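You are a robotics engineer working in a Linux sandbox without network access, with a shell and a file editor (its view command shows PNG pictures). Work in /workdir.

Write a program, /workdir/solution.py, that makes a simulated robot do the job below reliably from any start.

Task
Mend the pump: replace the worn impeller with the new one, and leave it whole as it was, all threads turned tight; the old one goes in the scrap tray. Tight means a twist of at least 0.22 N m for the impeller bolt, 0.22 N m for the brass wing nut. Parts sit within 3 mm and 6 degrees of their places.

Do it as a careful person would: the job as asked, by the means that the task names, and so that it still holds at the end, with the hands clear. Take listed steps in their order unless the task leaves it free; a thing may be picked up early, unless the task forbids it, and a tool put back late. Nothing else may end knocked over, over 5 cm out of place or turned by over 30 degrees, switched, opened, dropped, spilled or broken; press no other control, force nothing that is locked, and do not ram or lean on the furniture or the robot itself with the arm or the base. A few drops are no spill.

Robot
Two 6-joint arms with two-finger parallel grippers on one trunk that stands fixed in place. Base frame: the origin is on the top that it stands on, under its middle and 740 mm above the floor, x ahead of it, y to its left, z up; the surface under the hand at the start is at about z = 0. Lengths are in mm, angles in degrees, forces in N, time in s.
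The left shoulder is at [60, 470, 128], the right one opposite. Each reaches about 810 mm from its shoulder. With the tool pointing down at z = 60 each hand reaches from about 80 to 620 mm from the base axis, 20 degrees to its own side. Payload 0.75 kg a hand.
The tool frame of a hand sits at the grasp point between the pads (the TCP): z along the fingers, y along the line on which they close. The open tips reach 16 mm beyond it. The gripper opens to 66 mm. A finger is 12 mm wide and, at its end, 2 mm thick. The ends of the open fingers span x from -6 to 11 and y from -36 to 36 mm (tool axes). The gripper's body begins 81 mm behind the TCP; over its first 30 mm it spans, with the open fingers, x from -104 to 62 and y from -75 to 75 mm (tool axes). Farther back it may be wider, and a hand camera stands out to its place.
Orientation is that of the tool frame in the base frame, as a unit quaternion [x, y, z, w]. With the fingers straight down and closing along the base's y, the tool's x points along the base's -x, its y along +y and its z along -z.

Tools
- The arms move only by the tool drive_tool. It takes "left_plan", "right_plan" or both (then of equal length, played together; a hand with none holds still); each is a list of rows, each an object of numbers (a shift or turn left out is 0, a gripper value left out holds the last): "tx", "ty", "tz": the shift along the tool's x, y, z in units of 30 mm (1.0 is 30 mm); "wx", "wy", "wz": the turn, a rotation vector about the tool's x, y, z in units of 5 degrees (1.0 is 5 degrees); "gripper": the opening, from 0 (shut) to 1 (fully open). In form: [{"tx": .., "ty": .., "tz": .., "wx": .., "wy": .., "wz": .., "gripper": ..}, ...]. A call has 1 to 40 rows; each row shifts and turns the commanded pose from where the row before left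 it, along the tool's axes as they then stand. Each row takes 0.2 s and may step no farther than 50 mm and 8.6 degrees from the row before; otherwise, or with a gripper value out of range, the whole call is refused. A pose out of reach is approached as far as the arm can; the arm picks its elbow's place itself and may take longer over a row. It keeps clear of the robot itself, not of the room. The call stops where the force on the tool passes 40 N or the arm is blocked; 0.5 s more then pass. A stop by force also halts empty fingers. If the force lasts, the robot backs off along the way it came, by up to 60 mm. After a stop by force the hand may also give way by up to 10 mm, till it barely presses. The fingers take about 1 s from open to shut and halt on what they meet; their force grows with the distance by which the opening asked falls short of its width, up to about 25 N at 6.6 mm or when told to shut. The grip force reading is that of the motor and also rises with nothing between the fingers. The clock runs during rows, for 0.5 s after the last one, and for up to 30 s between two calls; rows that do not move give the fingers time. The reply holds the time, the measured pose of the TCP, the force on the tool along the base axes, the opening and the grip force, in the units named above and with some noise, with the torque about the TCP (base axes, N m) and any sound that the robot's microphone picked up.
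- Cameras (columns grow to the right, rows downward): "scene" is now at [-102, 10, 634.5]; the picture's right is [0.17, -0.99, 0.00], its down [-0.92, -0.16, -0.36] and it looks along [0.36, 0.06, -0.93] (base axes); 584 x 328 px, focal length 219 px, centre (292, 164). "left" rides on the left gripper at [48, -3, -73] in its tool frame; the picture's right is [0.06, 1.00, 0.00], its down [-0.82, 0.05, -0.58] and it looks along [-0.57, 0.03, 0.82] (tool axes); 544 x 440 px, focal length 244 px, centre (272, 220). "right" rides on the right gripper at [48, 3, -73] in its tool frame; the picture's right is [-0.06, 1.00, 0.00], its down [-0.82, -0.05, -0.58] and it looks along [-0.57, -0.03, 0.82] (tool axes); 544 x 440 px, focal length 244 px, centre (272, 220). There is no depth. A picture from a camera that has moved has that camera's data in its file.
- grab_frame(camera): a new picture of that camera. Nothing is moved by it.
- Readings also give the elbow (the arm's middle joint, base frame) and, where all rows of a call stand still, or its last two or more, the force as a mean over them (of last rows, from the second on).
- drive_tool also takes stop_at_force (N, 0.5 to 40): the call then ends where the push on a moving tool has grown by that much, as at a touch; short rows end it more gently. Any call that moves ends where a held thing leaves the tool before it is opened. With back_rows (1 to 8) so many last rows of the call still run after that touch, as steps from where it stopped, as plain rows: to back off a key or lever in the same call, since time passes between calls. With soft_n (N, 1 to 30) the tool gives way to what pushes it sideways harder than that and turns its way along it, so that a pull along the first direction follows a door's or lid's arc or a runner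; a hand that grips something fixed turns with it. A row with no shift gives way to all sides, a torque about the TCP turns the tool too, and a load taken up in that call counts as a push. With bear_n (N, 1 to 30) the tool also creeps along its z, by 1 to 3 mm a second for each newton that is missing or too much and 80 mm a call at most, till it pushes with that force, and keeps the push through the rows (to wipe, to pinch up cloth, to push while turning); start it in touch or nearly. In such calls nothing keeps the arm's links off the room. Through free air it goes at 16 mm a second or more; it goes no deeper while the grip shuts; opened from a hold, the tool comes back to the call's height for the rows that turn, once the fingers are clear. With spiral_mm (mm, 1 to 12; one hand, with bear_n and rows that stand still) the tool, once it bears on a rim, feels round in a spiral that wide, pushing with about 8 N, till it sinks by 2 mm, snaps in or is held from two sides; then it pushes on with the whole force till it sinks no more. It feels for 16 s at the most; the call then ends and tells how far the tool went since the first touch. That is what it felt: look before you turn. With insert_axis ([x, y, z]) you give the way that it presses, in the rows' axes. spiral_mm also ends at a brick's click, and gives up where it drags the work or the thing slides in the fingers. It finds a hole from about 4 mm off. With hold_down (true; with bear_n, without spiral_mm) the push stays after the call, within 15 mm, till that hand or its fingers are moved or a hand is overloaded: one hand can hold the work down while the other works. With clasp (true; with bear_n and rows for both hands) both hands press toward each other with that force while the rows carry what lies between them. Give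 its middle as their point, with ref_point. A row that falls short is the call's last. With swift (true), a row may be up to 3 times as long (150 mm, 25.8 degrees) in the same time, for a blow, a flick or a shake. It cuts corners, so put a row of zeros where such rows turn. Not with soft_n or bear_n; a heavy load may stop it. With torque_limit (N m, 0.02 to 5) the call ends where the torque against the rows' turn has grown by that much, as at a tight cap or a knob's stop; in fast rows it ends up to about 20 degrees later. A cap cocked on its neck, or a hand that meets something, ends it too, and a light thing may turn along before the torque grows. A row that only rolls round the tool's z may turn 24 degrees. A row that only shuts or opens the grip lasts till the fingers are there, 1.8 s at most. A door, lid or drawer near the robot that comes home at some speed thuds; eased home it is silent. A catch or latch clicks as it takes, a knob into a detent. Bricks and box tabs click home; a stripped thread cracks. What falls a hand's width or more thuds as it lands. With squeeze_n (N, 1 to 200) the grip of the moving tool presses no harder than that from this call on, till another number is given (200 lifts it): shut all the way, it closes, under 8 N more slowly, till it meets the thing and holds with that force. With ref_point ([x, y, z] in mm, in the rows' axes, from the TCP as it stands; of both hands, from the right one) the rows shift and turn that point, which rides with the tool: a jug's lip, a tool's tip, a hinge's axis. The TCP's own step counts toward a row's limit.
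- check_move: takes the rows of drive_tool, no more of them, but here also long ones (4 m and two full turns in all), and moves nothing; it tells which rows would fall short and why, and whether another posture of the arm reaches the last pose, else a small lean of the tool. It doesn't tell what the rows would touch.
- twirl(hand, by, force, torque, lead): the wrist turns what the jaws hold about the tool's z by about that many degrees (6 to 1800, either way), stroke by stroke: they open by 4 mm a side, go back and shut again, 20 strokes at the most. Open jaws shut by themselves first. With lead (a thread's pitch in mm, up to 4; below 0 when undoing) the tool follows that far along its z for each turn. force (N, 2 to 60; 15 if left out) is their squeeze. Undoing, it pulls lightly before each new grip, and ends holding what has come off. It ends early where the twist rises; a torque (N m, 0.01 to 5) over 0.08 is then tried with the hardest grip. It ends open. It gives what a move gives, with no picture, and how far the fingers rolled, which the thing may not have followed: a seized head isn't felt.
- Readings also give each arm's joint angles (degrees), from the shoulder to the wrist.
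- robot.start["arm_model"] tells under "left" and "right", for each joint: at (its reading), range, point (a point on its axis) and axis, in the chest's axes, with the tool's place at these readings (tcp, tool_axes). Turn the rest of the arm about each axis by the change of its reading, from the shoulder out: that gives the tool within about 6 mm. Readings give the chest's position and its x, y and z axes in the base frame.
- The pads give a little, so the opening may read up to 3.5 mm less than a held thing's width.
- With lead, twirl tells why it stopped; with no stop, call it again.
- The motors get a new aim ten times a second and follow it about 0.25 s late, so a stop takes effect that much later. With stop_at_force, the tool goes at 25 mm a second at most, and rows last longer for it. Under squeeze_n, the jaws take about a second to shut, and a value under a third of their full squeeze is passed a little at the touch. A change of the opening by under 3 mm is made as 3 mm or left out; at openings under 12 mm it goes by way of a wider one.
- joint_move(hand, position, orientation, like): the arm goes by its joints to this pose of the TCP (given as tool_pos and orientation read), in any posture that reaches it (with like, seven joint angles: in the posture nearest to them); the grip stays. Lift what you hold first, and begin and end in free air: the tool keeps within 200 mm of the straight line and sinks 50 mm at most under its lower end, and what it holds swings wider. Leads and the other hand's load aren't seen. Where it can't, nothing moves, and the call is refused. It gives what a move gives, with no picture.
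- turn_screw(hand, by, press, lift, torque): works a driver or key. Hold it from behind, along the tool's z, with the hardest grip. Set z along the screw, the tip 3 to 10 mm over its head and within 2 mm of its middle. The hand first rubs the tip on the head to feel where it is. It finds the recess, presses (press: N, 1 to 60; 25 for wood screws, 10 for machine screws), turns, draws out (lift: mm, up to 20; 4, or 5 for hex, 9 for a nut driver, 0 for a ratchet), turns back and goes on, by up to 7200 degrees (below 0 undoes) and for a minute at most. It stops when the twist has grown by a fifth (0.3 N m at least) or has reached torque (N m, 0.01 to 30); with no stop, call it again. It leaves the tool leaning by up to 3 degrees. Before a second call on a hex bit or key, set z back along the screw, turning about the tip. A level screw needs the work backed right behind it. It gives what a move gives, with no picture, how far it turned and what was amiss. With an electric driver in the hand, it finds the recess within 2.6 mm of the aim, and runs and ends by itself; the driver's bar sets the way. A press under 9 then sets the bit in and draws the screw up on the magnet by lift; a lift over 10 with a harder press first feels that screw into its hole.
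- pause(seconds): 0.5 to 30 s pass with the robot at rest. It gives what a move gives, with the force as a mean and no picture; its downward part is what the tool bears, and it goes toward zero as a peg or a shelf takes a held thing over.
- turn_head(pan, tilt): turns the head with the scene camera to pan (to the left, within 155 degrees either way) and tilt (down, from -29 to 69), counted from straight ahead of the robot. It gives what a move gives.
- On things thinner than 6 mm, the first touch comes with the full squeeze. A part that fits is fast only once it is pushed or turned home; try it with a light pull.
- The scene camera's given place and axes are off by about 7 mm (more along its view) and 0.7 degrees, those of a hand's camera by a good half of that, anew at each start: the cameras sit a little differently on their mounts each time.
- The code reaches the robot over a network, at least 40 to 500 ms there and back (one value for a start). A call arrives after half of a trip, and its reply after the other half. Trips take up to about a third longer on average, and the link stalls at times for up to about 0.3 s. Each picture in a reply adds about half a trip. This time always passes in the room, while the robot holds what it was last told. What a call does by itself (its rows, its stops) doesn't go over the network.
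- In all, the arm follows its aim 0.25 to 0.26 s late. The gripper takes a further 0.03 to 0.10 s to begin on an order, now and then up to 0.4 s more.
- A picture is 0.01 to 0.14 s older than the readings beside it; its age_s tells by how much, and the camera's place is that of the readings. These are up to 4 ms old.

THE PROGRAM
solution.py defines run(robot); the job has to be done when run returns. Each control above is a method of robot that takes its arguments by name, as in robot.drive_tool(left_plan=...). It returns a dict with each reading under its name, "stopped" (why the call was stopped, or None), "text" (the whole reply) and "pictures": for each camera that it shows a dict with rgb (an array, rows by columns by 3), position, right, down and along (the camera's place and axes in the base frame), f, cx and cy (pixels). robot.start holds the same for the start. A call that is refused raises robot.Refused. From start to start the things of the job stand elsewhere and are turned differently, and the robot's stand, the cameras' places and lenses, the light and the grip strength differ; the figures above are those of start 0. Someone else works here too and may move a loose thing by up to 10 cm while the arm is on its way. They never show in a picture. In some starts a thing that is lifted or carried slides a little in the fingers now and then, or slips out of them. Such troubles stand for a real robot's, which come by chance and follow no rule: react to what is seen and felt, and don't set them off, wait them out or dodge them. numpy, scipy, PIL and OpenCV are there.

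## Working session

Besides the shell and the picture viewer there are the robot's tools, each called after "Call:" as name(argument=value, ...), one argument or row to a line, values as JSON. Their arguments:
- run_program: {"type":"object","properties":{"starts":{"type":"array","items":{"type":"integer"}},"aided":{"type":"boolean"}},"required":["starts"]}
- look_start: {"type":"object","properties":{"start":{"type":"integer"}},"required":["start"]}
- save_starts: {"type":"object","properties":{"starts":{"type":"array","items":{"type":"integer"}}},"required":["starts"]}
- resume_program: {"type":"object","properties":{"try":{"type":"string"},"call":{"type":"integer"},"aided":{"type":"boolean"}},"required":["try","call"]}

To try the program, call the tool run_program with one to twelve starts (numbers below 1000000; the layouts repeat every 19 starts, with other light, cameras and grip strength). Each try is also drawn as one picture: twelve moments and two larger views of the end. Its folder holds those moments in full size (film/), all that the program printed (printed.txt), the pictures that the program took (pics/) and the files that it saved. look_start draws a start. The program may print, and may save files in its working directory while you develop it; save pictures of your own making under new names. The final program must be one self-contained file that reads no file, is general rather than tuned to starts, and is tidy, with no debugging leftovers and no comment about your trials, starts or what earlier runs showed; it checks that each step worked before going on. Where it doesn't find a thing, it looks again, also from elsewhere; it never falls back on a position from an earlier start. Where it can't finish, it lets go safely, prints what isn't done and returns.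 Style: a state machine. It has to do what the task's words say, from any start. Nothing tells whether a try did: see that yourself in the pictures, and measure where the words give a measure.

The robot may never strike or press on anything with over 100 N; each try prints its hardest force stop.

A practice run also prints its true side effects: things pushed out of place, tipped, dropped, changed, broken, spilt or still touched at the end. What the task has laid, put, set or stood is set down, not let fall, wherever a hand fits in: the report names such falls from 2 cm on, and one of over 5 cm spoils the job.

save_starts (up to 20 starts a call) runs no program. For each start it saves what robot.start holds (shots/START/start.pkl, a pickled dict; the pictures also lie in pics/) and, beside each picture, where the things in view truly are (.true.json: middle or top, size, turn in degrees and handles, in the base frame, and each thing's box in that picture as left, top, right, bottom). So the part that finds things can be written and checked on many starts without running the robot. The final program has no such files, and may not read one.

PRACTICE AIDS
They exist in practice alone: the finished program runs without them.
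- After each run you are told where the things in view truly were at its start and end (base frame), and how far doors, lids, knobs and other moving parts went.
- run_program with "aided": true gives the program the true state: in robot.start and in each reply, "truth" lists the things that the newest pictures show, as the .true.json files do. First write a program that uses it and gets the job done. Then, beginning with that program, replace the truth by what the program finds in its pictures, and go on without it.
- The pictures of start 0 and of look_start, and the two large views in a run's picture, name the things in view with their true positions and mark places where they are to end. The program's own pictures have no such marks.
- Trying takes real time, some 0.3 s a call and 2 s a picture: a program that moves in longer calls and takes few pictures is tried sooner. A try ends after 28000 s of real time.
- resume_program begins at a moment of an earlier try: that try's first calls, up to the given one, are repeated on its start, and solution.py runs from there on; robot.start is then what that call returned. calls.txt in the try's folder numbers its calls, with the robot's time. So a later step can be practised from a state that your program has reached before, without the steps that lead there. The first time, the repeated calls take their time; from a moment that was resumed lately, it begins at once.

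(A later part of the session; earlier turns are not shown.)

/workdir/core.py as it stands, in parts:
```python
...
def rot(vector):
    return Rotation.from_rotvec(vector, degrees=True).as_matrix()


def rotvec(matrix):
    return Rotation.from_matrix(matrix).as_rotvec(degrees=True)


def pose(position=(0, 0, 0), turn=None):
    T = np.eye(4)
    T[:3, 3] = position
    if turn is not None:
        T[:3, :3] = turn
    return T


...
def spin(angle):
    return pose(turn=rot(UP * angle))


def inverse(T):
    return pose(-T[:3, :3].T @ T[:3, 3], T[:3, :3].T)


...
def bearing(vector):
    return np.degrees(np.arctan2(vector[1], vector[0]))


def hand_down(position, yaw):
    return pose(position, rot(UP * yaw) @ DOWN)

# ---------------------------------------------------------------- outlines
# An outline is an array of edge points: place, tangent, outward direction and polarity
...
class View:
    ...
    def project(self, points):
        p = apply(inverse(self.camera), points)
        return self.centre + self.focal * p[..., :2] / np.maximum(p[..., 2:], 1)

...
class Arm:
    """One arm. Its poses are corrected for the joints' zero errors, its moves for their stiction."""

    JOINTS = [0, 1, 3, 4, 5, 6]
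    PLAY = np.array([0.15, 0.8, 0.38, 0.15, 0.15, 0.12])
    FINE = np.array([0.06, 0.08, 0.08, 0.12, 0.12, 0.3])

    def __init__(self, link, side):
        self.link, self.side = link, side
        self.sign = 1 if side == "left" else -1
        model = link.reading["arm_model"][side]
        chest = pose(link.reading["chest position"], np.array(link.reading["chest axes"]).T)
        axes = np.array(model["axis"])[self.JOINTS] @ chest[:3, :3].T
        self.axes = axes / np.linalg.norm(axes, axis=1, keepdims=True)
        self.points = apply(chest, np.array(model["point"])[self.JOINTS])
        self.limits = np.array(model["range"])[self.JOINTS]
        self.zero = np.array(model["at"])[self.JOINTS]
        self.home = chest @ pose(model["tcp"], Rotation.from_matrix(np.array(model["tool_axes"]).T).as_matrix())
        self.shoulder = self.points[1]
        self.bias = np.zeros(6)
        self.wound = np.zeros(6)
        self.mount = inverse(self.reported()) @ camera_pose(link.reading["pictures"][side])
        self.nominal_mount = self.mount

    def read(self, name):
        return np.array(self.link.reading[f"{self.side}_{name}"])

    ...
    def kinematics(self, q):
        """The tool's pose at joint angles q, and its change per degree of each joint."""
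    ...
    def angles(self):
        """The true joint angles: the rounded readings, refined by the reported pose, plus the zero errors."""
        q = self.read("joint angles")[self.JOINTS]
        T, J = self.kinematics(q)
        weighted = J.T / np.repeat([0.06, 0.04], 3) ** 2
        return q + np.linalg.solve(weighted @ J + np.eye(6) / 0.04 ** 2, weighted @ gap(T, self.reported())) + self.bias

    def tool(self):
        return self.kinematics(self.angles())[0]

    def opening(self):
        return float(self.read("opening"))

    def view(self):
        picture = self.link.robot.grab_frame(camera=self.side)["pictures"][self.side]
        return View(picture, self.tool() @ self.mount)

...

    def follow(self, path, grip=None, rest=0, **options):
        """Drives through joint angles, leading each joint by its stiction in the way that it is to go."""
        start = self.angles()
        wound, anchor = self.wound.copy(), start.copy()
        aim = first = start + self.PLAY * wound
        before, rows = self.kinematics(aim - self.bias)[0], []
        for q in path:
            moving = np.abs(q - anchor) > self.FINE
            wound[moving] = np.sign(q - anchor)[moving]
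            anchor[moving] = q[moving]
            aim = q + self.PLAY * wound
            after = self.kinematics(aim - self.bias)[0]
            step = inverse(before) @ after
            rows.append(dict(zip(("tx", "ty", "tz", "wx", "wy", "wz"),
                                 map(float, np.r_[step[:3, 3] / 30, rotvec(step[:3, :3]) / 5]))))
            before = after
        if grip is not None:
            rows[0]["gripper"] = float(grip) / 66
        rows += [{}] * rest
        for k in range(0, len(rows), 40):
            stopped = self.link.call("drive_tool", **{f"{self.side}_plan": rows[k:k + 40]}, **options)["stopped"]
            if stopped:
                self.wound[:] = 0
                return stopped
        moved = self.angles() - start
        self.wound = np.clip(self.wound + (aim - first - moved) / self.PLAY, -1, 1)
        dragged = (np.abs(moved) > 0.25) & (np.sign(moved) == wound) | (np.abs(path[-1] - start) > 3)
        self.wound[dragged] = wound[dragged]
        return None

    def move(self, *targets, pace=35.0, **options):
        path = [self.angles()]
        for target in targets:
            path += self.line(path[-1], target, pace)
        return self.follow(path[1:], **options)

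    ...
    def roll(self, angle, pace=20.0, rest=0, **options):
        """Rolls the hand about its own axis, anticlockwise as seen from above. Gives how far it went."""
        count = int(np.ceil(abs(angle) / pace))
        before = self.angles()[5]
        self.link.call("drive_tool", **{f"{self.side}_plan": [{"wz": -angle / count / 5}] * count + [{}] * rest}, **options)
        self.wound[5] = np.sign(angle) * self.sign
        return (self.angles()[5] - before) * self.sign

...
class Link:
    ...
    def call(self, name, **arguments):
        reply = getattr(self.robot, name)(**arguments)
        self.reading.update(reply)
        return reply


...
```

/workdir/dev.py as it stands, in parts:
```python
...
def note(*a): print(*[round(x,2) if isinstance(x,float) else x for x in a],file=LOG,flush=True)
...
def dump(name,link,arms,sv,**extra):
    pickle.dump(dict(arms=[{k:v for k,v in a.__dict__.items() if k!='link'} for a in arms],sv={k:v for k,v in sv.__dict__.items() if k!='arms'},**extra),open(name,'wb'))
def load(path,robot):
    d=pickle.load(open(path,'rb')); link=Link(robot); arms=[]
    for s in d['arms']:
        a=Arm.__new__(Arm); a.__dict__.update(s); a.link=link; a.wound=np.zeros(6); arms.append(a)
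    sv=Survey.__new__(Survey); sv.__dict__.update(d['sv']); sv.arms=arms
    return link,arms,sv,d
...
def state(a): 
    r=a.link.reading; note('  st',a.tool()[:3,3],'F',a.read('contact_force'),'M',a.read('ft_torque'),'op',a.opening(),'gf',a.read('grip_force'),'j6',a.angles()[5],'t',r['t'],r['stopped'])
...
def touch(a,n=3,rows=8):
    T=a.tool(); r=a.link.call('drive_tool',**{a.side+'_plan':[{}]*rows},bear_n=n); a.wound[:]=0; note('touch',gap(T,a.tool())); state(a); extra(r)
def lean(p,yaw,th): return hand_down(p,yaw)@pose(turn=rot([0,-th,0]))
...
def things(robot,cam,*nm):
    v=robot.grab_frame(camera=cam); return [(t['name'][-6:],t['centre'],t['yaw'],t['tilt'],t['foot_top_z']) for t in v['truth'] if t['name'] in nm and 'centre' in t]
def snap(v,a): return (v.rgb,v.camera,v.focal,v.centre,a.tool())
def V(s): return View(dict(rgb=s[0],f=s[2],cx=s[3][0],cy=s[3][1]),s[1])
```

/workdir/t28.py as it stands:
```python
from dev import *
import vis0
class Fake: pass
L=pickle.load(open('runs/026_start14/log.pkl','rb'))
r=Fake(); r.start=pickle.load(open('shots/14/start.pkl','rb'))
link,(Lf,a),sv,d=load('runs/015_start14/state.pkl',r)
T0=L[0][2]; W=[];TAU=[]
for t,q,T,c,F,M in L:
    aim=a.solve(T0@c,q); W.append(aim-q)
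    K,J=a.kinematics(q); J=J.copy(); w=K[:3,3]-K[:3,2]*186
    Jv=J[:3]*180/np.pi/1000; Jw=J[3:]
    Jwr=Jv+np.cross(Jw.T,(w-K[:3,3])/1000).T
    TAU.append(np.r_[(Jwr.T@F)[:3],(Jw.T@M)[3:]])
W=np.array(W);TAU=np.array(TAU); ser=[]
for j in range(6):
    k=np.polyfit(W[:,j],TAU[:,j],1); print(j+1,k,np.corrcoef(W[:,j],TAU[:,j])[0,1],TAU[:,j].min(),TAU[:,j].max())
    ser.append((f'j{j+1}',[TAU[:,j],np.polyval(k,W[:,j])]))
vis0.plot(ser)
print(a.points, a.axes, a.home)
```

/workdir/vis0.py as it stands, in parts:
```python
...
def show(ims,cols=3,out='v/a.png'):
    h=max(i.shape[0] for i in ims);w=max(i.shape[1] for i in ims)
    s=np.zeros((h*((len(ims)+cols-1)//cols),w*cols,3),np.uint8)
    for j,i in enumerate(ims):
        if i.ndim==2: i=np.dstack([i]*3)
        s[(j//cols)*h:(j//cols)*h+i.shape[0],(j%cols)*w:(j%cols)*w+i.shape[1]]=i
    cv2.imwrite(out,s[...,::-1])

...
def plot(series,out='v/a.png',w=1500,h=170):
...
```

View /workdir/v/a.png

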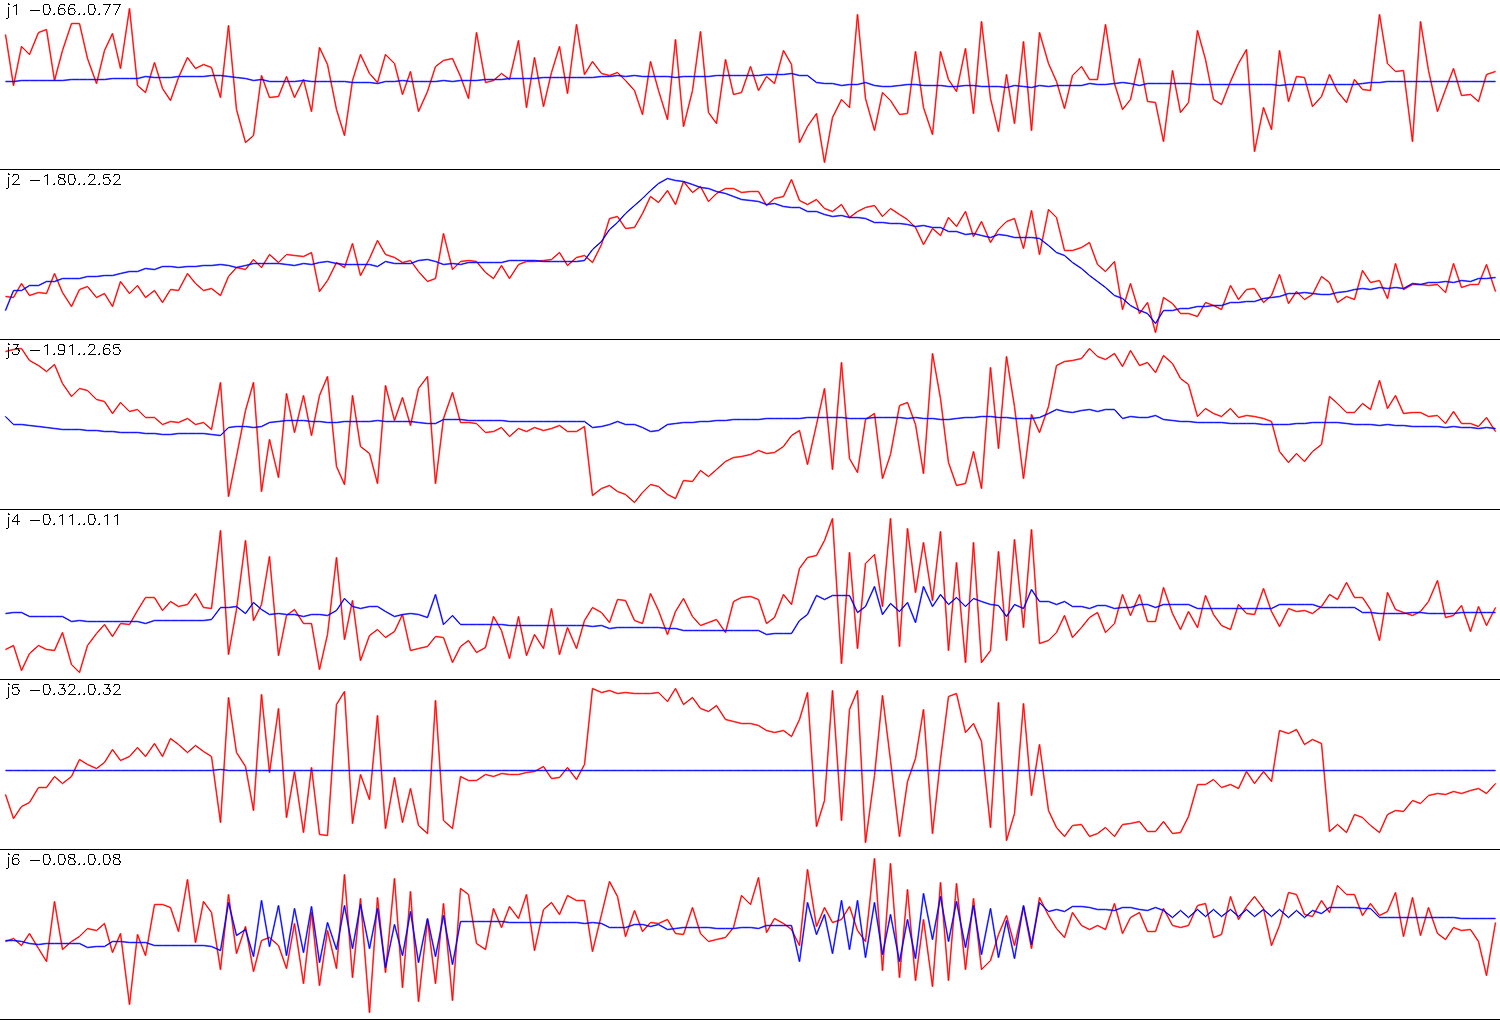

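```bash
cd /workdir; sed -i 's/\*186/*200/' t28.py; cat >> t28.py <<'E'
vis0.plot([(f'W{j+1}',[W[:,j]]) for j in range(6)])
for i in list(range(68,84))+list(range(124,146)): print(i,W[i],TAU[i])
E
python t28.py | tail -38
```

```text
68 [ 0.06 -0.58  0.3  -0.13  0.   -0.26] [-0.02  0.04  0.16 -0.05 -0.01  0.04]
69 [ 0.06 -0.58  0.3  -0.13  0.   -0.26] [ 0.61  0.29  0.18 -0.08 -0.06  0.03]
70 [ 0.07 -0.58  0.3  -0.13  0.01 -0.26] [ 0.15  0.33  0.3  -0.04  0.    0.03]
71 [ 0.08 -0.72  0.68 -0.14 -0.16 -0.26] [ 0.27  0.37 -1.49 -0.02  0.32 -0.02]
72 [ 0.09 -0.81  0.61 -0.13 -0.15 -0.24] [ 0.16  0.89 -1.27 -0.02  0.31  0.02]
73 [ 0.09 -0.95  0.49 -0.17 -0.07 -0.2 ] [ 0.14  1.64 -1.15 -0.04  0.31  0.05]
74 [ 0.1  -1.04  0.32 -0.16 -0.02 -0.19] [ 0.17  1.71 -1.32 -0.01  0.3   0.04]
75 [ 0.09 -1.15  0.47 -0.15 -0.15 -0.2 ] [ 0.1   1.39 -1.41 -0.01  0.31 -0.  ]
76 [ 0.1  -1.23  0.47 -0.15 -0.16 -0.23] [ 0.01  1.44 -1.61 -0.04  0.3   0.02]
77 [ 0.08 -1.32  0.7  -0.15 -0.27 -0.24] [-0.22  1.82 -1.34 -0.04  0.3   0.  ]
78 [ 0.08 -1.42  0.95 -0.15 -0.43 -0.2 ] [ 0.27  2.3  -1.12  0.    0.3   0.01]
79 [ 0.09 -1.5   0.91 -0.15 -0.33 -0.24] [ 0.    2.11 -1.16 -0.02  0.31  0.01]
80 [ 0.08 -1.56  0.46 -0.16 -0.13 -0.17] [-0.26  2.5  -1.36 -0.06  0.27  0.01]
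81 [ 0.07 -1.53  0.4  -0.16 -0.1  -0.17] [ 0.47  2.1  -1.49 -0.02  0.32  0.  ]
82 [ 0.09 -1.52  0.38 -0.18 -0.1  -0.19] [-0.32  2.7  -0.99 -0.    0.26 -0.  ]
83 [ 0.09 -1.49  0.34 -0.18 -0.09 -0.19] [ 0.    2.39 -1.02 -0.03  0.28  0.03]
124 [-0.1  -0.86  0.09  0.27  0.01  0.06] [-0.37  1.64  0.7   0.1  -0.12 -0.01]
125 [-0.06 -0.84  0.07  0.14  0.   -0.56] [ 0.54  0.39  0.16 -0.07  0.09  0.04]
126 [-0.07 -0.77 -0.22  0.13  0.23 -0.43] [ 0.25  1.64  0.92 -0.07 -0.19  0.02]
127 [-0.06 -0.68 -0.45  0.1   0.18 -0.46] [ 0.09  1.24  1.96 -0.05 -0.26  0.01]
128 [-0.06 -0.64 -0.35  0.13  0.2  -0.42] [-0.16  0.25  2.03 -0.03 -0.3  -0.  ]
129 [-0.06 -0.56 -0.31  0.08  0.16 -0.5 ] [ 0.15  0.26  2.05 -0.06 -0.25  0.02]
130 [-0.06 -0.49 -0.43  0.08  0.19 -0.5 ] [ 0.22  0.32  2.11 -0.05 -0.25  0.01]
131 [-0.03 -0.41 -0.46  0.06  0.3  -0.49] [ 0.11  0.46  2.38 -0.03 -0.3   0.01]
132 [-0.04 -0.34 -0.34  0.09  0.26 -0.45] [ 0.11 -0.19  2.12 -0.03 -0.28  0.01]
133 [-0.04 -0.27 -0.45  0.09  0.31 -0.45] [ 0.61 -0.38  2.04 -0.05 -0.26  0.  ]
134 [-0.02 -0.18 -0.47  0.05  0.27 -0.45] [ 0.07 -0.12  2.19 -0.04 -0.3   0.03]
135 [-0.02 -0.14  0.1   0.07  0.05 -0.48] [-0.17 -1.48  1.78  0.   -0.25  0.  ]
136 [-0.03 -0.05 -0.01  0.07  0.1  -0.49] [-0.08 -0.77  2.23 -0.03 -0.24  0.02]
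137 [-0.06  0.    0.06  0.1   0.07 -0.46] [ 0.3  -1.61  1.78  0.   -0.24  0.02]
138 [-0.03  0.04  0.06  0.1   0.03 -0.45] [-0.1  -1.31  1.88 -0.04 -0.28  0.  ]
139 [-0.03  0.16 -0.09  0.07  0.02 -0.48] [-0.1  -2.15  1.55 -0.04 -0.28  0.  ]
140 [-0.02  0.01  0.19  0.1  -0.05 -0.44] [-0.46 -1.19  2.07  0.01 -0.23  0.03]
141 [-0.03  0.01  0.21  0.1  -0.04 -0.34] [ 0.19 -1.33  1.86 -0.03 -0.28  0.01]
142 [-0.03 -0.02  0.29  0.1  -0.07 -0.44] [-0.19 -1.6   1.44 -0.05 -0.28  0.01]
143 [-0.03 -0.02  0.31  0.1  -0.06 -0.34] [-0.1  -1.57  1.3  -0.02 -0.21  0.01]
144 [-0.04 -0.05  0.37  0.06 -0.1  -0.45] [ 0.56 -1.52  0.46 -0.05 -0.08  0.03]
145 [-0.04 -0.05  0.37  0.06 -0.1  -0.35] [ 0.29 -1.14  0.69 -0.   -0.08  0.03]
```

```bash
cd /workdir; python - <<'E'
s=open('core.py').read()
a=s.index('    def follow(self'); b=s.index('    def move(self')
s=s[:a]+'''    def efforts(self):
        """The motors' torques, from the force and torque readings."""
        T, J = self.kinematics(self.angles())
        at_wrist = np.degrees(J[:3].T) + np.cross(J[3:].T, -self.WRIST * T[:3, 2])
        return -np.r_[at_wrist[:3] @ self.read("contact_force") / 1000, J[3:, 3:].T @ self.read("ft_torque")]

    def lead(self):
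        """How far each joint's aim is ahead of the joint."""
        felt = self.efforts() / self.STIFFNESS
        if self.aim is None:
            return felt
        reckoned = self.aim - self.angles()
        return reckoned + self.TRUST * (felt - reckoned)

    def drive(self, rows, **options):
        return self.link.call("drive_tool", **{f"{self.side}_plan": rows}, **options)["stopped"]

    def follow(self, path, grip=None, rest=0, **options):
        """Drives through joint angles, leading each joint by its stiction in the way that it is to go."""
        anchor, turned, lead, way = self.angles(), self.angles(), self.lead(), np.zeros(6)
        before, rows = self.kinematics(anchor + lead - self.bias)[0], []
        for q in path:
            moving = np.abs(q - anchor) > self.FINE
            turning = moving & (np.sign(q - anchor) != way)
            way[moving], turned[turning], anchor[moving] = np.sign(q - anchor)[moving], anchor[turning], q[moving]
            lead = way * np.maximum(self.play, way * lead)
            after = self.kinematics(q + lead - self.bias)[0]
            rows.append(as_row(inverse(before) @ after))
            before = after
        if grip is not None:
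            rows[0]["gripper"] = float(grip) / 66
        rows += [{}] * rest
        self.aim = None
        for k in range(0, len(rows), 40):
            stopped = self.drive(rows[k:k + 40], **options)
            if stopped:
                return stopped
        dragged = way * (self.angles() - turned) > 0.6
        self.aim = np.where(dragged, self.angles() + way * self.play, path[-1] + lead)
        self.play = np.where(dragged, np.clip(way * self.lead(), 0.6 * self.PLAY, 1.7 * self.PLAY), self.play)
        self.aim = np.where(dragged, self.angles() + way * self.play, self.aim)
        return None

'''+s[b:]
s=s.replace('''    PLAY = np.array([0.15, 0.8, 0.38, 0.15, 0.15, 0.12])
''','''    WRIST = 200.0
    STIFFNESS = np.array([2.5, 2.4, 4.0, 0.7, 1.5, 0.2])
    PLAY = np.array([0.15, 0.9, 0.4, 0.15, 0.18, 0.25])
    TRUST = np.array([0.15, 0.6, 0.3, 0.3, 0.3, 0.2])
''')
s=s.replace('''        self.wound = np.zeros(6)
        self.mount''','''        self.aim, self.play = None, self.PLAY
        self.mount''')
s=s.replace('''        self.wound[5] = np.sign(angle) * self.sign
''','''        if self.aim is not None:
            self.aim[5] = self.angles()[5] + np.sign(angle) * self.sign * self.play[5]
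''')
s=s.replace('''# ---------------------------------------------------------------- outlines''','''
def hand_leaning(position, yaw, lean):
    """The hand pointing down and, by the lean, forward in the direction yaw."""
    return hand_down(position, yaw) @ pose(turn=rot([0, -lean, 0]))


def as_row(step):
    values = np.r_[step[:3, 3] / 30, rotvec(step[:3, :3]) / 5]
    return dict(zip(("tx", "ty", "tz", "wx", "wy", "wz"), map(float, values)))

# ---------------------------------------------------------------- outlines''')
open('core.py','w').write(s)
s=open('dev.py').read()
s=s.replace("a.wound=np.zeros(6);","a.aim=None; a.play=a.__dict__.get('play',a.PLAY);").replace("a.wound[:]=0;","a.aim=None;")
open('dev.py','w').write(s)
E
cat > solution.py <<'E'
import sys; sys.path.insert(0,'/workdir')
from dev import *
def run(robot):
    link,(L,R),sv,d=load('/workdir/runs/016_start14/state.pkl',robot); a=R; rel=d['rel']; c=d['c']+[0,0,15]
    note(list(robot.grab_frame(camera='right').keys()))
    def at(p,yaw): return pose(p)@spin(yaw)@inverse(rel)
    az=bearing(c-a.shoulder)
    def err(p): return spin(-az)[:3,:3]@((a.tool()@rel)[:3,3]-p)
    rng=np.random.default_rng(0); E=[]
    for trial in range(14):
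        yaw=(60,75,90)[trial%3]
        a.move(at(c+[0,0,30],yaw)); p=c+np.r_[rng.uniform(-2,2,2),3]; e=[]
        for k in range(3): a.move(at(p,yaw),pace=10); e.append(err(p))
        for k in range(4): p=p-[0,0,1.5]; a.move(at(p,yaw)); e.append(err(p))
        E.append(e); note(np.round(e,1).ravel(),a.play)
    E=np.array(E); note('mean\n',E.mean(0).T,'\nstd\n',E.std(0).T)
E
```

```text
(no output)
```

Call:
resume_program(
  try="015_start14",
  call=312,
  aided=true,
)

```text
start 14: the program ran to its end; ended at 611 s after 113 calls; force stops 0; side effects: pump key is still touched; picture: runs/029_start14/film.png
truly, at the start (base frame, mm): new impeller middle [122.0, -127.0, 10.0], turned -100.0 degrees; pump strainer middle [190.0, 50.0, 134.0], turned -90.0 degrees; brass wing nut middle [190.0, 112.0, 154.0], turned -90.0 degrees; brass wing nut middle [190.0, -12.0, 154.0], turned -90.0 degrees; worn impeller middle [190.0, 50.0, 108.0], turned -90.0 degrees; scrap tray top [63.0, -282.0, 4.0], turned 75.0 degrees; yellow hex key middle [259.0, -186.0, 62.0], turned 0.0 degrees; leaflet middle [446.0, 203.0, 133.0], turned -88.0 degrees; scrap tray middle [63.0, -282.0, 15.0], turned -105.0 degrees
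truly, at the end (base frame, mm): new impeller middle [122.0, -127.0, 10.0], turned -100.0 degrees; pump strainer middle [185.0, 257.0, 26.0], turned -90.0 degrees; impeller bolt middle [190.0, 50.0, 120.0], turned -90.0 degrees; brass wing nut middle [58.0, 232.0, 12.0], turned -148.0 degrees; brass wing nut middle [354.0, -276.0, 12.0], turned -113.0 degrees; worn impeller middle [190.0, 50.0, 108.0], turned -90.0 degrees; scrap tray top [63.0, -282.0, 4.0], turned 75.0 degrees; yellow hex key middle [193.0, 52.0, 200.0], turned 75.0 degrees; leaflet middle [446.0, 203.0, 133.0], turned -88.0 degrees; scrap tray middle [63.0, -282.0, 15.0], turned -105.0 degrees
```

```bash
cd /workdir; cat runs/029_start14/log.txt
```

```text
['stopped', 'text', 'taken', 'truth', 'pictures']
[ 1.   0.6 -9.  -1.6 -0.7  0.2  1.2 -0.3 -3.6  2.1 -0.3 -5.   0.5 -0.5 -4.  -1.1 -0.7  0.5 -1.7 -0.4 -4.4] [0.13 1.15 0.24 0.14 0.11 0.17]
[ 0.8 -0.3 -9.8  0.4 -0.4 -0.1  0.   0.5 -0.   1.1  0.9  0.6 -0.8  0.6 -1.3 -0.6 -3.8  0.1  0.6 -0.7 -1.2] [0.12 1.31 0.32 0.12 0.13 0.15]
[ 1.1  0.3 -5.2  0.5  1.3 -2.7 -1.8  0.  -1.4  0.4 -0.4  1.2  1.6 -0.4 -1.2 -2.   1.4 -0.8 -0.3 -0.1  1.1] [0.13 1.   0.38 0.12 0.18 0.15]
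[ 0.3 -1.  -8.8 -0.4 -0.4 -1.7 -1.9  0.3 -0.6  1.5 -0.   0.1 -2.2 -0.5 -0.3  0.4  1.5  0.6  0.7 -0.5 -4.1] [0.15 1.1  0.32 0.13 0.18 0.15]
[ 2.   0.4 -4.8 -0.3  0.6 -0.4 -0.1 -0.6 -1.5 -0.4  0.5 -0.2  0.4  0.5  1.   0.3  0.4  2.4  0.6 -1.4 -1.6] [0.14 1.23 0.38 0.11 0.19 0.15]
[-1.2  0.4 -6.8 -0.6 -0.1 -1.6 -0.  -0.9  2.   0.2  0.9 -2.9 -0.3 -0.2 -5.1 -0.7 -0.7 -3.3  0.7  0.7  1.2] [0.11 1.27 0.39 0.11 0.18 0.15]
[ 0.6  0.5 -6.3  0.1 -0.7 -0.7 -1.2  0.9 -0.5  1.1  0.1 -0.8  0.2  1.2 -1.   0.3 -0.8  0.3 -0.  -0.4 -1.8] [0.09 1.29 0.37 0.12 0.19 0.15]
[ 0.7  0.9 -4.8  0.4  0.3  0.7 -1.1  0.2 -4.2 -0.5  0.3 -2.6 -0.4  0.5  0.9 -0.9 -1.3 -3.8 -0.9  0.1 -3.5] [0.09 0.95 0.34 0.11 0.18 0.15]
[ 0.4  0.3 -8.1 -0.2 -1.4 -1.6 -0.3  0.1 -0.4 -0.5  1.2 -2.2 -0.3 -1.5 -0.6  0.9 -0.3  2.1  0.1 -0.3 -0.9] [0.1  1.09 0.36 0.11 0.18 0.15]
[ 1.2 -0.1 -8.1 -0.6  0.5  0.9 -1.  -0.   0.5  0.3  0.2 -2.7  1.5  0.5 -4.2  0.   0.5  1.  -0.1 -1.6 -0.3] [0.1  1.29 0.37 0.11 0.2  0.15]
[ 0.9  0.6 -2.2  0.2 -0.1 -0.7  0.8 -0.6 -1.   0.7  0.5  0.5  0.8 -0.9  1.6  0.1 -0.3 -2.5 -2.4  1.3 -2.2] [0.1  1.35 0.39 0.11 0.2  0.15]
[-0.5  1.1 -7.4 -0.1 -1.1 -0.2 -0.3 -1.2 -4.1  0.1  1.8 -3.9  0.2  1.4 -0.1 -0.7  1.2 -0.1 -0.1 -0.3 -2.9] [0.11 0.83 0.41 0.13 0.19 0.15]
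[ 1.1 -0.5 -9.9 -0.4  1.3 -0.4 -0.2  0.8 -0.  -0.8 -0.1 -0.5 -0.2 -0.5 -1.9 -0.3  0.4 -0.7  0.3  0.5  0.5] [0.12 1.2  0.39 0.11 0.2  0.15]
[ 0.3 -1.4 -9.2  0.3 -0.8 -0.3 -2.5 -0.   0.  -2.   0.3 -5.6  2.   1.  -5.4  0.8 -0.6 -1.1 -0.8 -0.6 -0.3] [0.15 0.87 0.34 0.11 0.16 0.15]
mean
 [[ 0.63 -0.16 -0.6   0.24  0.21 -0.24 -0.25]
 [ 0.13 -0.12 -0.07  0.42  0.09 -0.22 -0.27]
 [-7.18 -0.63 -1.06 -1.72 -1.55 -0.37 -1.46]] 
std
 [[0.74 0.54 1.   1.01 1.04 0.79 0.89]
 [0.68 0.81 0.6  0.59 0.81 1.3  0.73]
 [2.19 0.96 1.72 2.08 2.21 1.76 1.75]]
```

```bash
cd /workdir
cat > solution.py <<'E'
import sys; sys.path.insert(0,'/workdir')
from dev import *
def push(a,v,rows=1,rest=0):
    a.drive([as_row(pose(a.tool()[:3,:3].T@np.array(v,float)/rows))]*rows+[{}]*rest); a.aim=None
def run(robot):
    link,(L,R),sv,d=load('/workdir/runs/016_start14/state.pkl',robot); a=R; rel=d['rel']; c=d['c']+[0,0,15]
    def at(p,yaw): return pose(p)@spin(yaw)@inverse(rel)
    az=bearing(c-a.shoulder); A=spin(az)[:3,:3]
    def err(): return A.T@((a.tool()@rel)[:3,3]-c)
    for trial in range(10):
        yaw=(60,75,90)[trial%3]
        a.move(at(c+A@[0,-3,22],yaw)); E=[err()]
        for k in range(30):
            e=E[-1]
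            if e[2]<-2: break
            push(a,A@np.r_[np.clip(-.6*e[0],-.5,.5),np.clip(-.6*e[1],-1,1),-1.0]); E.append(err())
        E=np.array(E); note(yaw,a.lead(),'\n',np.round(E.T,1))
E
```

```text
(no output)
```

Call:
resume_program(
  try="015_start14",
  call=312,
  aided=true,
)

```text
start 14: the program ran to its end; ended at 682 s after 205 calls; force stops 0; side effects: pump key is still touched; picture: runs/030_start14/film.png
truly, at the start (base frame, mm): new impeller middle [122.0, -127.0, 10.0], turned -100.0 degrees; pump strainer middle [190.0, 50.0, 134.0], turned -90.0 degrees; brass wing nut middle [190.0, 112.0, 154.0], turned -90.0 degrees; brass wing nut middle [190.0, -12.0, 154.0], turned -90.0 degrees; worn impeller middle [190.0, 50.0, 108.0], turned -90.0 degrees; scrap tray top [63.0, -282.0, 4.0], turned 75.0 degrees; yellow hex key middle [259.0, -186.0, 62.0], turned 0.0 degrees; leaflet middle [446.0, 203.0, 133.0], turned -88.0 degrees; scrap tray middle [63.0, -282.0, 15.0], turned -105.0 degrees
truly, at the end (base frame, mm): new impeller middle [122.0, -127.0, 10.0], turned -100.0 degrees; pump strainer middle [185.0, 257.0, 26.0], turned -90.0 degrees; impeller bolt middle [190.0, 50.0, 120.0], turned -90.0 degrees; brass wing nut middle [58.0, 232.0, 12.0], turned -148.0 degrees; brass wing nut middle [354.0, -276.0, 12.0], turned -113.0 degrees; worn impeller middle [190.0, 50.0, 108.0], turned -90.0 degrees; scrap tray top [63.0, -282.0, 4.0], turned 75.0 degrees; yellow hex key middle [191.0, 51.0, 200.0], turned 60.0 degrees; leaflet middle [446.0, 203.0, 133.0], turned -88.0 degrees; scrap tray middle [63.0, -282.0, 15.0], turned -105.0 degrees
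```

```bash
cd /workdir; cat runs/030_start14/log.txt
```

```text
60 [-0.26 -0.59  0.39  0.02 -0.21  0.05] 
 [[ 0.5  0.6  1.4  1.8  1.1  0.4 -0.   0.3 -0.3 -0.1  0.3  0.3 -0.4 -0.5 -0.1  0.1 -0.3]
 [-3.  -2.8 -2.3 -1.5 -0.4  0.7  0.7  1.2  0.8 -0.2 -0.2  0.1 -0.  -0.1 -0.   0.   0.2]
 [19.8 20.1 20.2 19.6 15.8 13.9  9.1  8.   4.3  4.3  3.4  2.6 -0.1 -0.4 -0.4 -1.1 -3.9]]
75 [ 0.01 -1.26  0.36 -0.07 -0.2  -0.02] 
 [[-0.3 -0.6 -0.2  0.7  2.3  2.2  2.   1.7  0.5 -0.   0.1  0.1 -0.1 -0.1  0.  -0.3 -0.4 -0.3  0.5  0.  -0.3 -0.4 -0.   0.3  0.5]
 [-2.8 -2.9 -2.8 -2.8 -1.1  0.1  0.1  0.4  0.5  0.3  0.3  0.5  0.5  0.6  0.3  0.3  0.1  0.   0.1  0.  -0.1 -0.5 -0.5 -0.5 -0.5]
 [14.3 15.  15.6 16.2 16.7 16.4 13.4 12.5 11.7 11.  10.4  8.5  7.6  7.   6.1  3.7  3.3  3.3  2.8  0.9 -1.1 -1.3 -0.8 -0.6 -3.3]]
90 [-0.04 -0.58  0.36  0.01 -0.2   0.1 ] 
 [[-0.1 -0.1  0.8  1.   1.7  0.6  0.4 -0.1  0.2  0.  -0.1 -0.  -0.1  0.6  0.1  0.3 -0.3]
 [-2.5 -2.6 -2.7 -2.1 -1.5 -0.3  0.4  0.6  0.9  0.6  0.8  0.1 -0.4 -0.4 -0.5 -0.6 -0.6]
 [19.1 19.2 19.1 17.8 16.7 12.8 11.   8.6  7.6  5.7  4.4  3.2  1.8  1.9 -0.6 -1.7 -4.3]]
60 [ 0.04 -0.4   0.4  -0.11 -0.19 -0.05] 
 [[ 0.   0.3  1.3  0.6  0.4  0.9  0.2  0.   0.1 -0.6  0.1 -0.3  0.2 -0.6 -0.7 -0.2 -0.1  0.3]
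 [-1.1 -1.1 -0.7  0.5  0.5  0.7  0.6  0.6  0.7  0.5  0.6 -0.1 -0.1 -0.4 -0.4 -0.2 -0.1  0.1]
 [19.7 20.2 19.6 16.3 14.5 14.   9.9  9.7  8.1  4.2  4.   1.8  1.9 -0.9 -1.3 -1.6 -1.7 -2.6]]
75 [-0.07 -1.28  0.37  0.02 -0.21 -0.01] 
 [[ 0.6  1.   1.1  1.4  1.3  0.9 -0.2  0.  -0.4  0.4  0.1 -0.1  0.6 -0.   0.4 -0.5 -0.2 -0.7 -0.3 -0.1  0.4 -0.4 -0.   0.   0.1  0.2]
 [-3.4 -3.2 -3.4 -2.8 -1.9 -0.6  0.1  0.1 -0.  -0.1  0.1  0.1  0.2  0.4  0.5  0.3  0.3  0.5  0.5  0.5  0.3  0.1  0.2  0.1  0.2  0.2]
 [13.2 14.4 15.9 17.5 16.7 14.9 14.  14.1 12.4 11.9 10.5 10.6  9.3  6.7  6.8  5.2  5.4  2.7  3.   3.   3.1 -0.1  0.1 -0.5 -1.8 -2. ]]
90 [-0.02 -0.12  0.43  0.06 -0.19 -0.06] 
 [[ 0.1 -0.2 -0.   0.7  1.6  1.   0.9  0.8 -0.   0.6 -0.2 -0.1 -0.2 -0.3  0.1]
 [-4.1 -4.1 -4.  -3.  -2.2 -1.1  0.1  0.7  0.6  0.6  0.7  0.5  0.1 -0.   0.2]
 [16.1 16.3 16.1 16.4 15.7 13.   9.8  8.   4.8  4.7  2.   0.7 -0.8 -1.  -2.8]]
60 [ 0.01 -0.54  0.39 -0.12 -0.19  0.03] 
 [[ 0.2  0.3  0.3  0.6  1.2  1.   0.6  0.1 -0.3  0.2  0.3  0.4  0.  -0.4 -0.3  0.7 -0.  -0.1 -0.5]
 [-3.8 -3.5 -2.8 -1.4 -0.9  0.1  0.2  0.2  0.5  0.4  0.5  0.5  0.3  0.2  0.2  0.6  0.6  0.4  0.5]
 [23.2 23.3 23.5 23.5 22.3 18.9 14.9 13.2 11.8 10.4  8.8  8.6  5.5  3.7  3.2  2.8  0.2 -1.1 -3. ]]
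75 [-0.01 -1.18  0.37 -0.14 -0.2   0.02] 
 [[ 1.3  1.   1.6  1.   0.7  0.1 -0.1 -0.2 -0.4  0.1 -0.2 -0.3  0.6  0.4  0.7 -0.6 -0.9 -1.  -0.   0.4  0.   0.3  0.6  0.6 -0.4 -0.5 -0.4  0.  -0.2]
 [-4.3 -4.4 -4.5 -3.8 -2.3 -1.5 -0.5 -0.5 -0.8  0.5  0.6  0.7  0.6  0.9  0.8  0.4  0.4 -0.4 -0.2 -0.3 -0.4 -0.4 -0.3 -0.6 -0.6 -0.4 -0.4 -0.1 -0.1]
 [17.7 19.6 21.  20.7 19.5 18.8 17.1 16.6 15.8 15.1 13.2 12.4 12.9 12.2 10.6  7.8  7.2  7.4  6.7  6.7  3.8  4.   3.7  2.5  0.2 -0.6 -0.9 -1.  -3.1]]
90 [ 0.15 -0.53  0.37  0.03 -0.21 -0.04] 
 [[ 0.5  0.7  1.5  1.4  0.3  0.9  0.5  0.  -0.8 -0.3 -0.2 -0.4 -0.4  0.2  0.7  0.4  0.3 -0.7 -0.7  0.1  0.5  0.3]
 [-1.9 -1.9 -1.7  0.6  0.7  0.7  0.6  0.7  0.  -0.4 -0.6 -0.6 -0.6 -0.6 -0.5 -0.4 -0.1  0.1  0.2  0.2  0.3  0.3]
 [24.5 24.7 23.4 21.9 17.9 17.8 15.2 12.3 10.1  9.8  9.4  7.4  6.2  6.4  6.5  3.7  2.6 -1.7 -1.8 -1.6 -1.5 -3.3]]
60 [-0.21 -0.53  0.41  0.06 -0.21  0.23] 
 [[-1.3 -1.  -1.  -0.7  0.2  0.8  1.9  2.1  1.9  2.1  1.1  0.2  0.6 -0.1 -0.1 -0.5 -0.4]
 [-4.2 -3.5 -2.4 -1.5 -1.2 -0.7  0.5  0.5  0.9  0.8  0.8  1.   0.7 -0.1 -0.2 -0.4 -0.1]
 [22.4 21.8 21.6 19.3 19.6 19.6 19.7 18.3 15.1 12.7  8.4  4.5  4.3  1.6  1.4 -1.1 -2.7]]
```

```bash
cd /workdir; cat >> dev.py <<'E'
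def push(a,v,rows=1,rest=0,**o):
    a.aim=None; return a.drive([as_row(pose(a.tool()[:3,:3].T@np.array(v,float)/rows))]*rows+[{}]*rest,**o)
E
cat > solution.py <<'E'
import sys; sys.path.insert(0,'/workdir')
from dev import *
def run(robot):
    link,(L,R),sv,d=load('/workdir/runs/016_start14/state.pkl',robot); a=R; rel=d['rel']; c=d['c']+[0,0,1]
    def at(p,yaw): return pose(p)@spin(yaw)@inverse(rel)
    az=bearing(c-a.shoulder); A=spin(az)[:3,:3]
    def err(): return A.T@((a.tool()@rel)[:3,3]-c)
    L.move(lean(c+[-39,39,52],-45,40),rest=2); shots=[]
    def shot(): shots.append((snap(R.view(),R),snap(L.view(),L)))
    for trial in range(3):
        a.move(at(c+A@[0,-3,25],88)); E=[np.r_[err(),0,0]]; stall=0; seen=False
        for k in range(40):
            e=E[-1]
            if e[2]<6 and not seen: shot(); seen=True
            push(a,A@np.r_[np.clip(-.6*e[0],-.5,.5),np.clip(-.6*e[1],-1,1),-1.0]); E.append(np.r_[err(),(A.T@a.read('contact_force'))[[0,2]]])
            stall=stall+1 if E[-1][2]<1 and E[-2][2]-E[-1][2]<.25 else 0
            if stall>=4: break
        E=np.array(E); note('\n',np.round(E[-14:].T,1)); shot(); note(things(robot,'left','yellow hex key'))
        if E[-1][2]<-2.5: break
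    dump('state.pkl',link,[L,R],sv,shots=shots,rel=rel,c=c)
E
```

```text
(no output)
```

Call:
resume_program(
  try="015_start14",
  call=312,
  aided=true,
)

```text
start 14: the program ran to its end; ended at 518 s after 30 calls; force stops 0; side effects: pump key is still touched; picture: runs/031_start14/film.png
truly, at the start (base frame, mm): new impeller middle [122.0, -127.0, 10.0], turned -100.0 degrees; pump strainer middle [190.0, 50.0, 134.0], turned -90.0 degrees; brass wing nut middle [190.0, 112.0, 154.0], turned -90.0 degrees; brass wing nut middle [190.0, -12.0, 154.0], turned -90.0 degrees; worn impeller middle [190.0, 50.0, 108.0], turned -90.0 degrees; scrap tray top [63.0, -282.0, 4.0], turned 75.0 degrees; yellow hex key middle [259.0, -186.0, 62.0], turned 0.0 degrees; leaflet middle [446.0, 203.0, 133.0], turned -88.0 degrees; scrap tray middle [63.0, -282.0, 15.0], turned -105.0 degrees
truly, at the end (base frame, mm): new impeller middle [122.0, -127.0, 10.0], turned -100.0 degrees; pump strainer middle [185.0, 257.0, 26.0], turned -90.0 degrees; impeller bolt middle [190.0, 50.0, 120.0], turned -90.0 degrees; brass wing nut middle [58.0, 232.0, 12.0], turned -148.0 degrees; brass wing nut middle [354.0, -276.0, 12.0], turned -113.0 degrees; worn impeller middle [190.0, 50.0, 108.0], turned -90.0 degrees; scrap tray top [63.0, -282.0, 4.0], turned 75.0 degrees; yellow hex key middle [190.0, 52.0, 185.0], turned 89.0 degrees; leaflet middle [446.0, 203.0, 133.0], turned -88.0 degrees; scrap tray middle [63.0, -282.0, 15.0], turned -105.0 degrees
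```

```bash
cd /workdir; cat runs/031_start14/log.txt; cat > t29.py <<'E'
from dev import *
import vis0,sys
d=pickle.load(open(sys.argv[1]+'/state.pkl','rb')); ims=[]
for pair in d['shots']:
    for s in pair:
        v=V(s); u=v.project(d['c']+[0,0,12]).astype(int); im=np.pad(v.rgb,((60,60),(60,60),(0,0)))[u[1]+20:u[1]+110,u[0]+25:u[0]+95][::-1,::-1]
        ims.append(cv2.resize(np.ascontiguousarray(im),None,fx=4,fy=4,interpolation=cv2.INTER_CUBIC))
vis0.show(ims[:12],4 if len(ims)<=4 else 6)
E
python t29.py runs/031_start14
```

```text
 [[ 0.5 -0.2 -0.8 -0.1 -0.5 -0.4  0.7  0.2  0.4  0.5  0.5  0.5  0.6  0.4]
 [ 0.3  0.5  0.4  0.4  0.6  0.3 -0.3 -0.   0.2  0.4  0.5  0.4  0.5  0.6]
 [ 6.2  5.   3.2  3.3  1.5  1.4  1.3 -0.9 -2.1 -3.7 -3.7 -3.7 -3.7 -3.5]
 [11.7 12.3 12.6 11.9 12.5  7.8 11.3 13.3 12.4 16.3 17.2 16.3 16.9 16.8]
 [ 7.   6.3  6.8  6.6  6.4  4.   6.8  7.   7.   9.4 11.2 12.5 12.  12.9]]
[('ex key', [190.0, 52.0, 185.0], 89.0, 2, [126.0, 245.0])]
```

View /workdir/v/a.png

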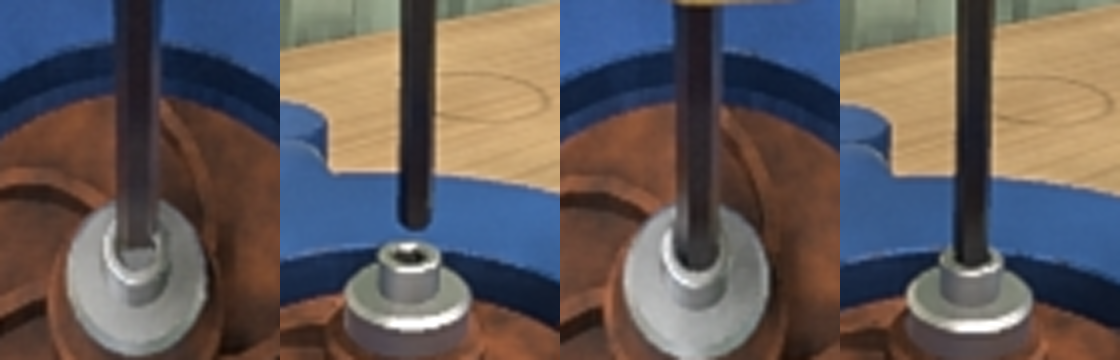

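```bash
cd /workdir; tail -2 runs/031_start14/calls.txt
cat > solution.py <<'E'
import sys; sys.path.insert(0,'/workdir')
from dev import *
def run(robot):
    link,(L,R),sv,d=load('/workdir/runs/031_start14/state.pkl',robot); a=R; rel=d['rel']; c=d['c']
    def at(p,yaw): return pose(p)@spin(yaw)@inverse(rel)
    def rec(look=True):
        K=a.tool()@rel; note('tip',K[:3,3]-c,'yaw',bearing(K[:3,0]),'tilt',K[:2,2]*57.3,'M',a.read('ft_torque'),'eff',a.efforts(),'op',a.opening(),a.read('grip_force'),things(robot,'left','yellow hex key','impeller bolt') if look else '')
    rec(False)
    for yaw in list(range(93,134,5))+list(range(128,80,-5)):
        a.move(at(c+[0,0,-6.5],yaw),rest=2); rec()
E
```

```text
341 517.7 s grab_frame
342 518.0 s grab_frame
```

Call:
resume_program(
  try="031_start14",
  call=342,
  aided=true,
)

```text
start 14: the program ran to its end; ended at 552 s after 38 calls; force stops 0; side effects: pump key is still touched; picture: runs/032_start14/film.png
truly, at the start (base frame, mm): new impeller middle [122.0, -127.0, 10.0], turned -100.0 degrees; pump strainer middle [190.0, 50.0, 134.0], turned -90.0 degrees; brass wing nut middle [190.0, 112.0, 154.0], turned -90.0 degrees; brass wing nut middle [190.0, -12.0, 154.0], turned -90.0 degrees; worn impeller middle [190.0, 50.0, 108.0], turned -90.0 degrees; scrap tray top [63.0, -282.0, 4.0], turned 75.0 degrees; yellow hex key middle [259.0, -186.0, 62.0], turned 0.0 degrees; leaflet middle [446.0, 203.0, 133.0], turned -88.0 degrees; scrap tray middle [63.0, -282.0, 15.0], turned -105.0 degrees
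truly, at the end (base frame, mm): new impeller middle [122.0, -127.0, 10.0], turned -100.0 degrees; pump strainer middle [185.0, 257.0, 26.0], turned -90.0 degrees; impeller bolt middle [190.0, 50.0, 120.0], turned -89.0 degrees; brass wing nut middle [58.0, 232.0, 12.0], turned -148.0 degrees; brass wing nut middle [354.0, -276.0, 12.0], turned -113.0 degrees; worn impeller middle [190.0, 50.0, 108.0], turned -90.0 degrees; scrap tray top [63.0, -282.0, 4.0], turned 75.0 degrees; yellow hex key middle [190.0, 50.0, 185.0], turned 84.0 degrees; leaflet middle [446.0, 203.0, 133.0], turned -88.0 degrees; scrap tray middle [63.0, -282.0, 15.0], turned -105.0 degrees
```

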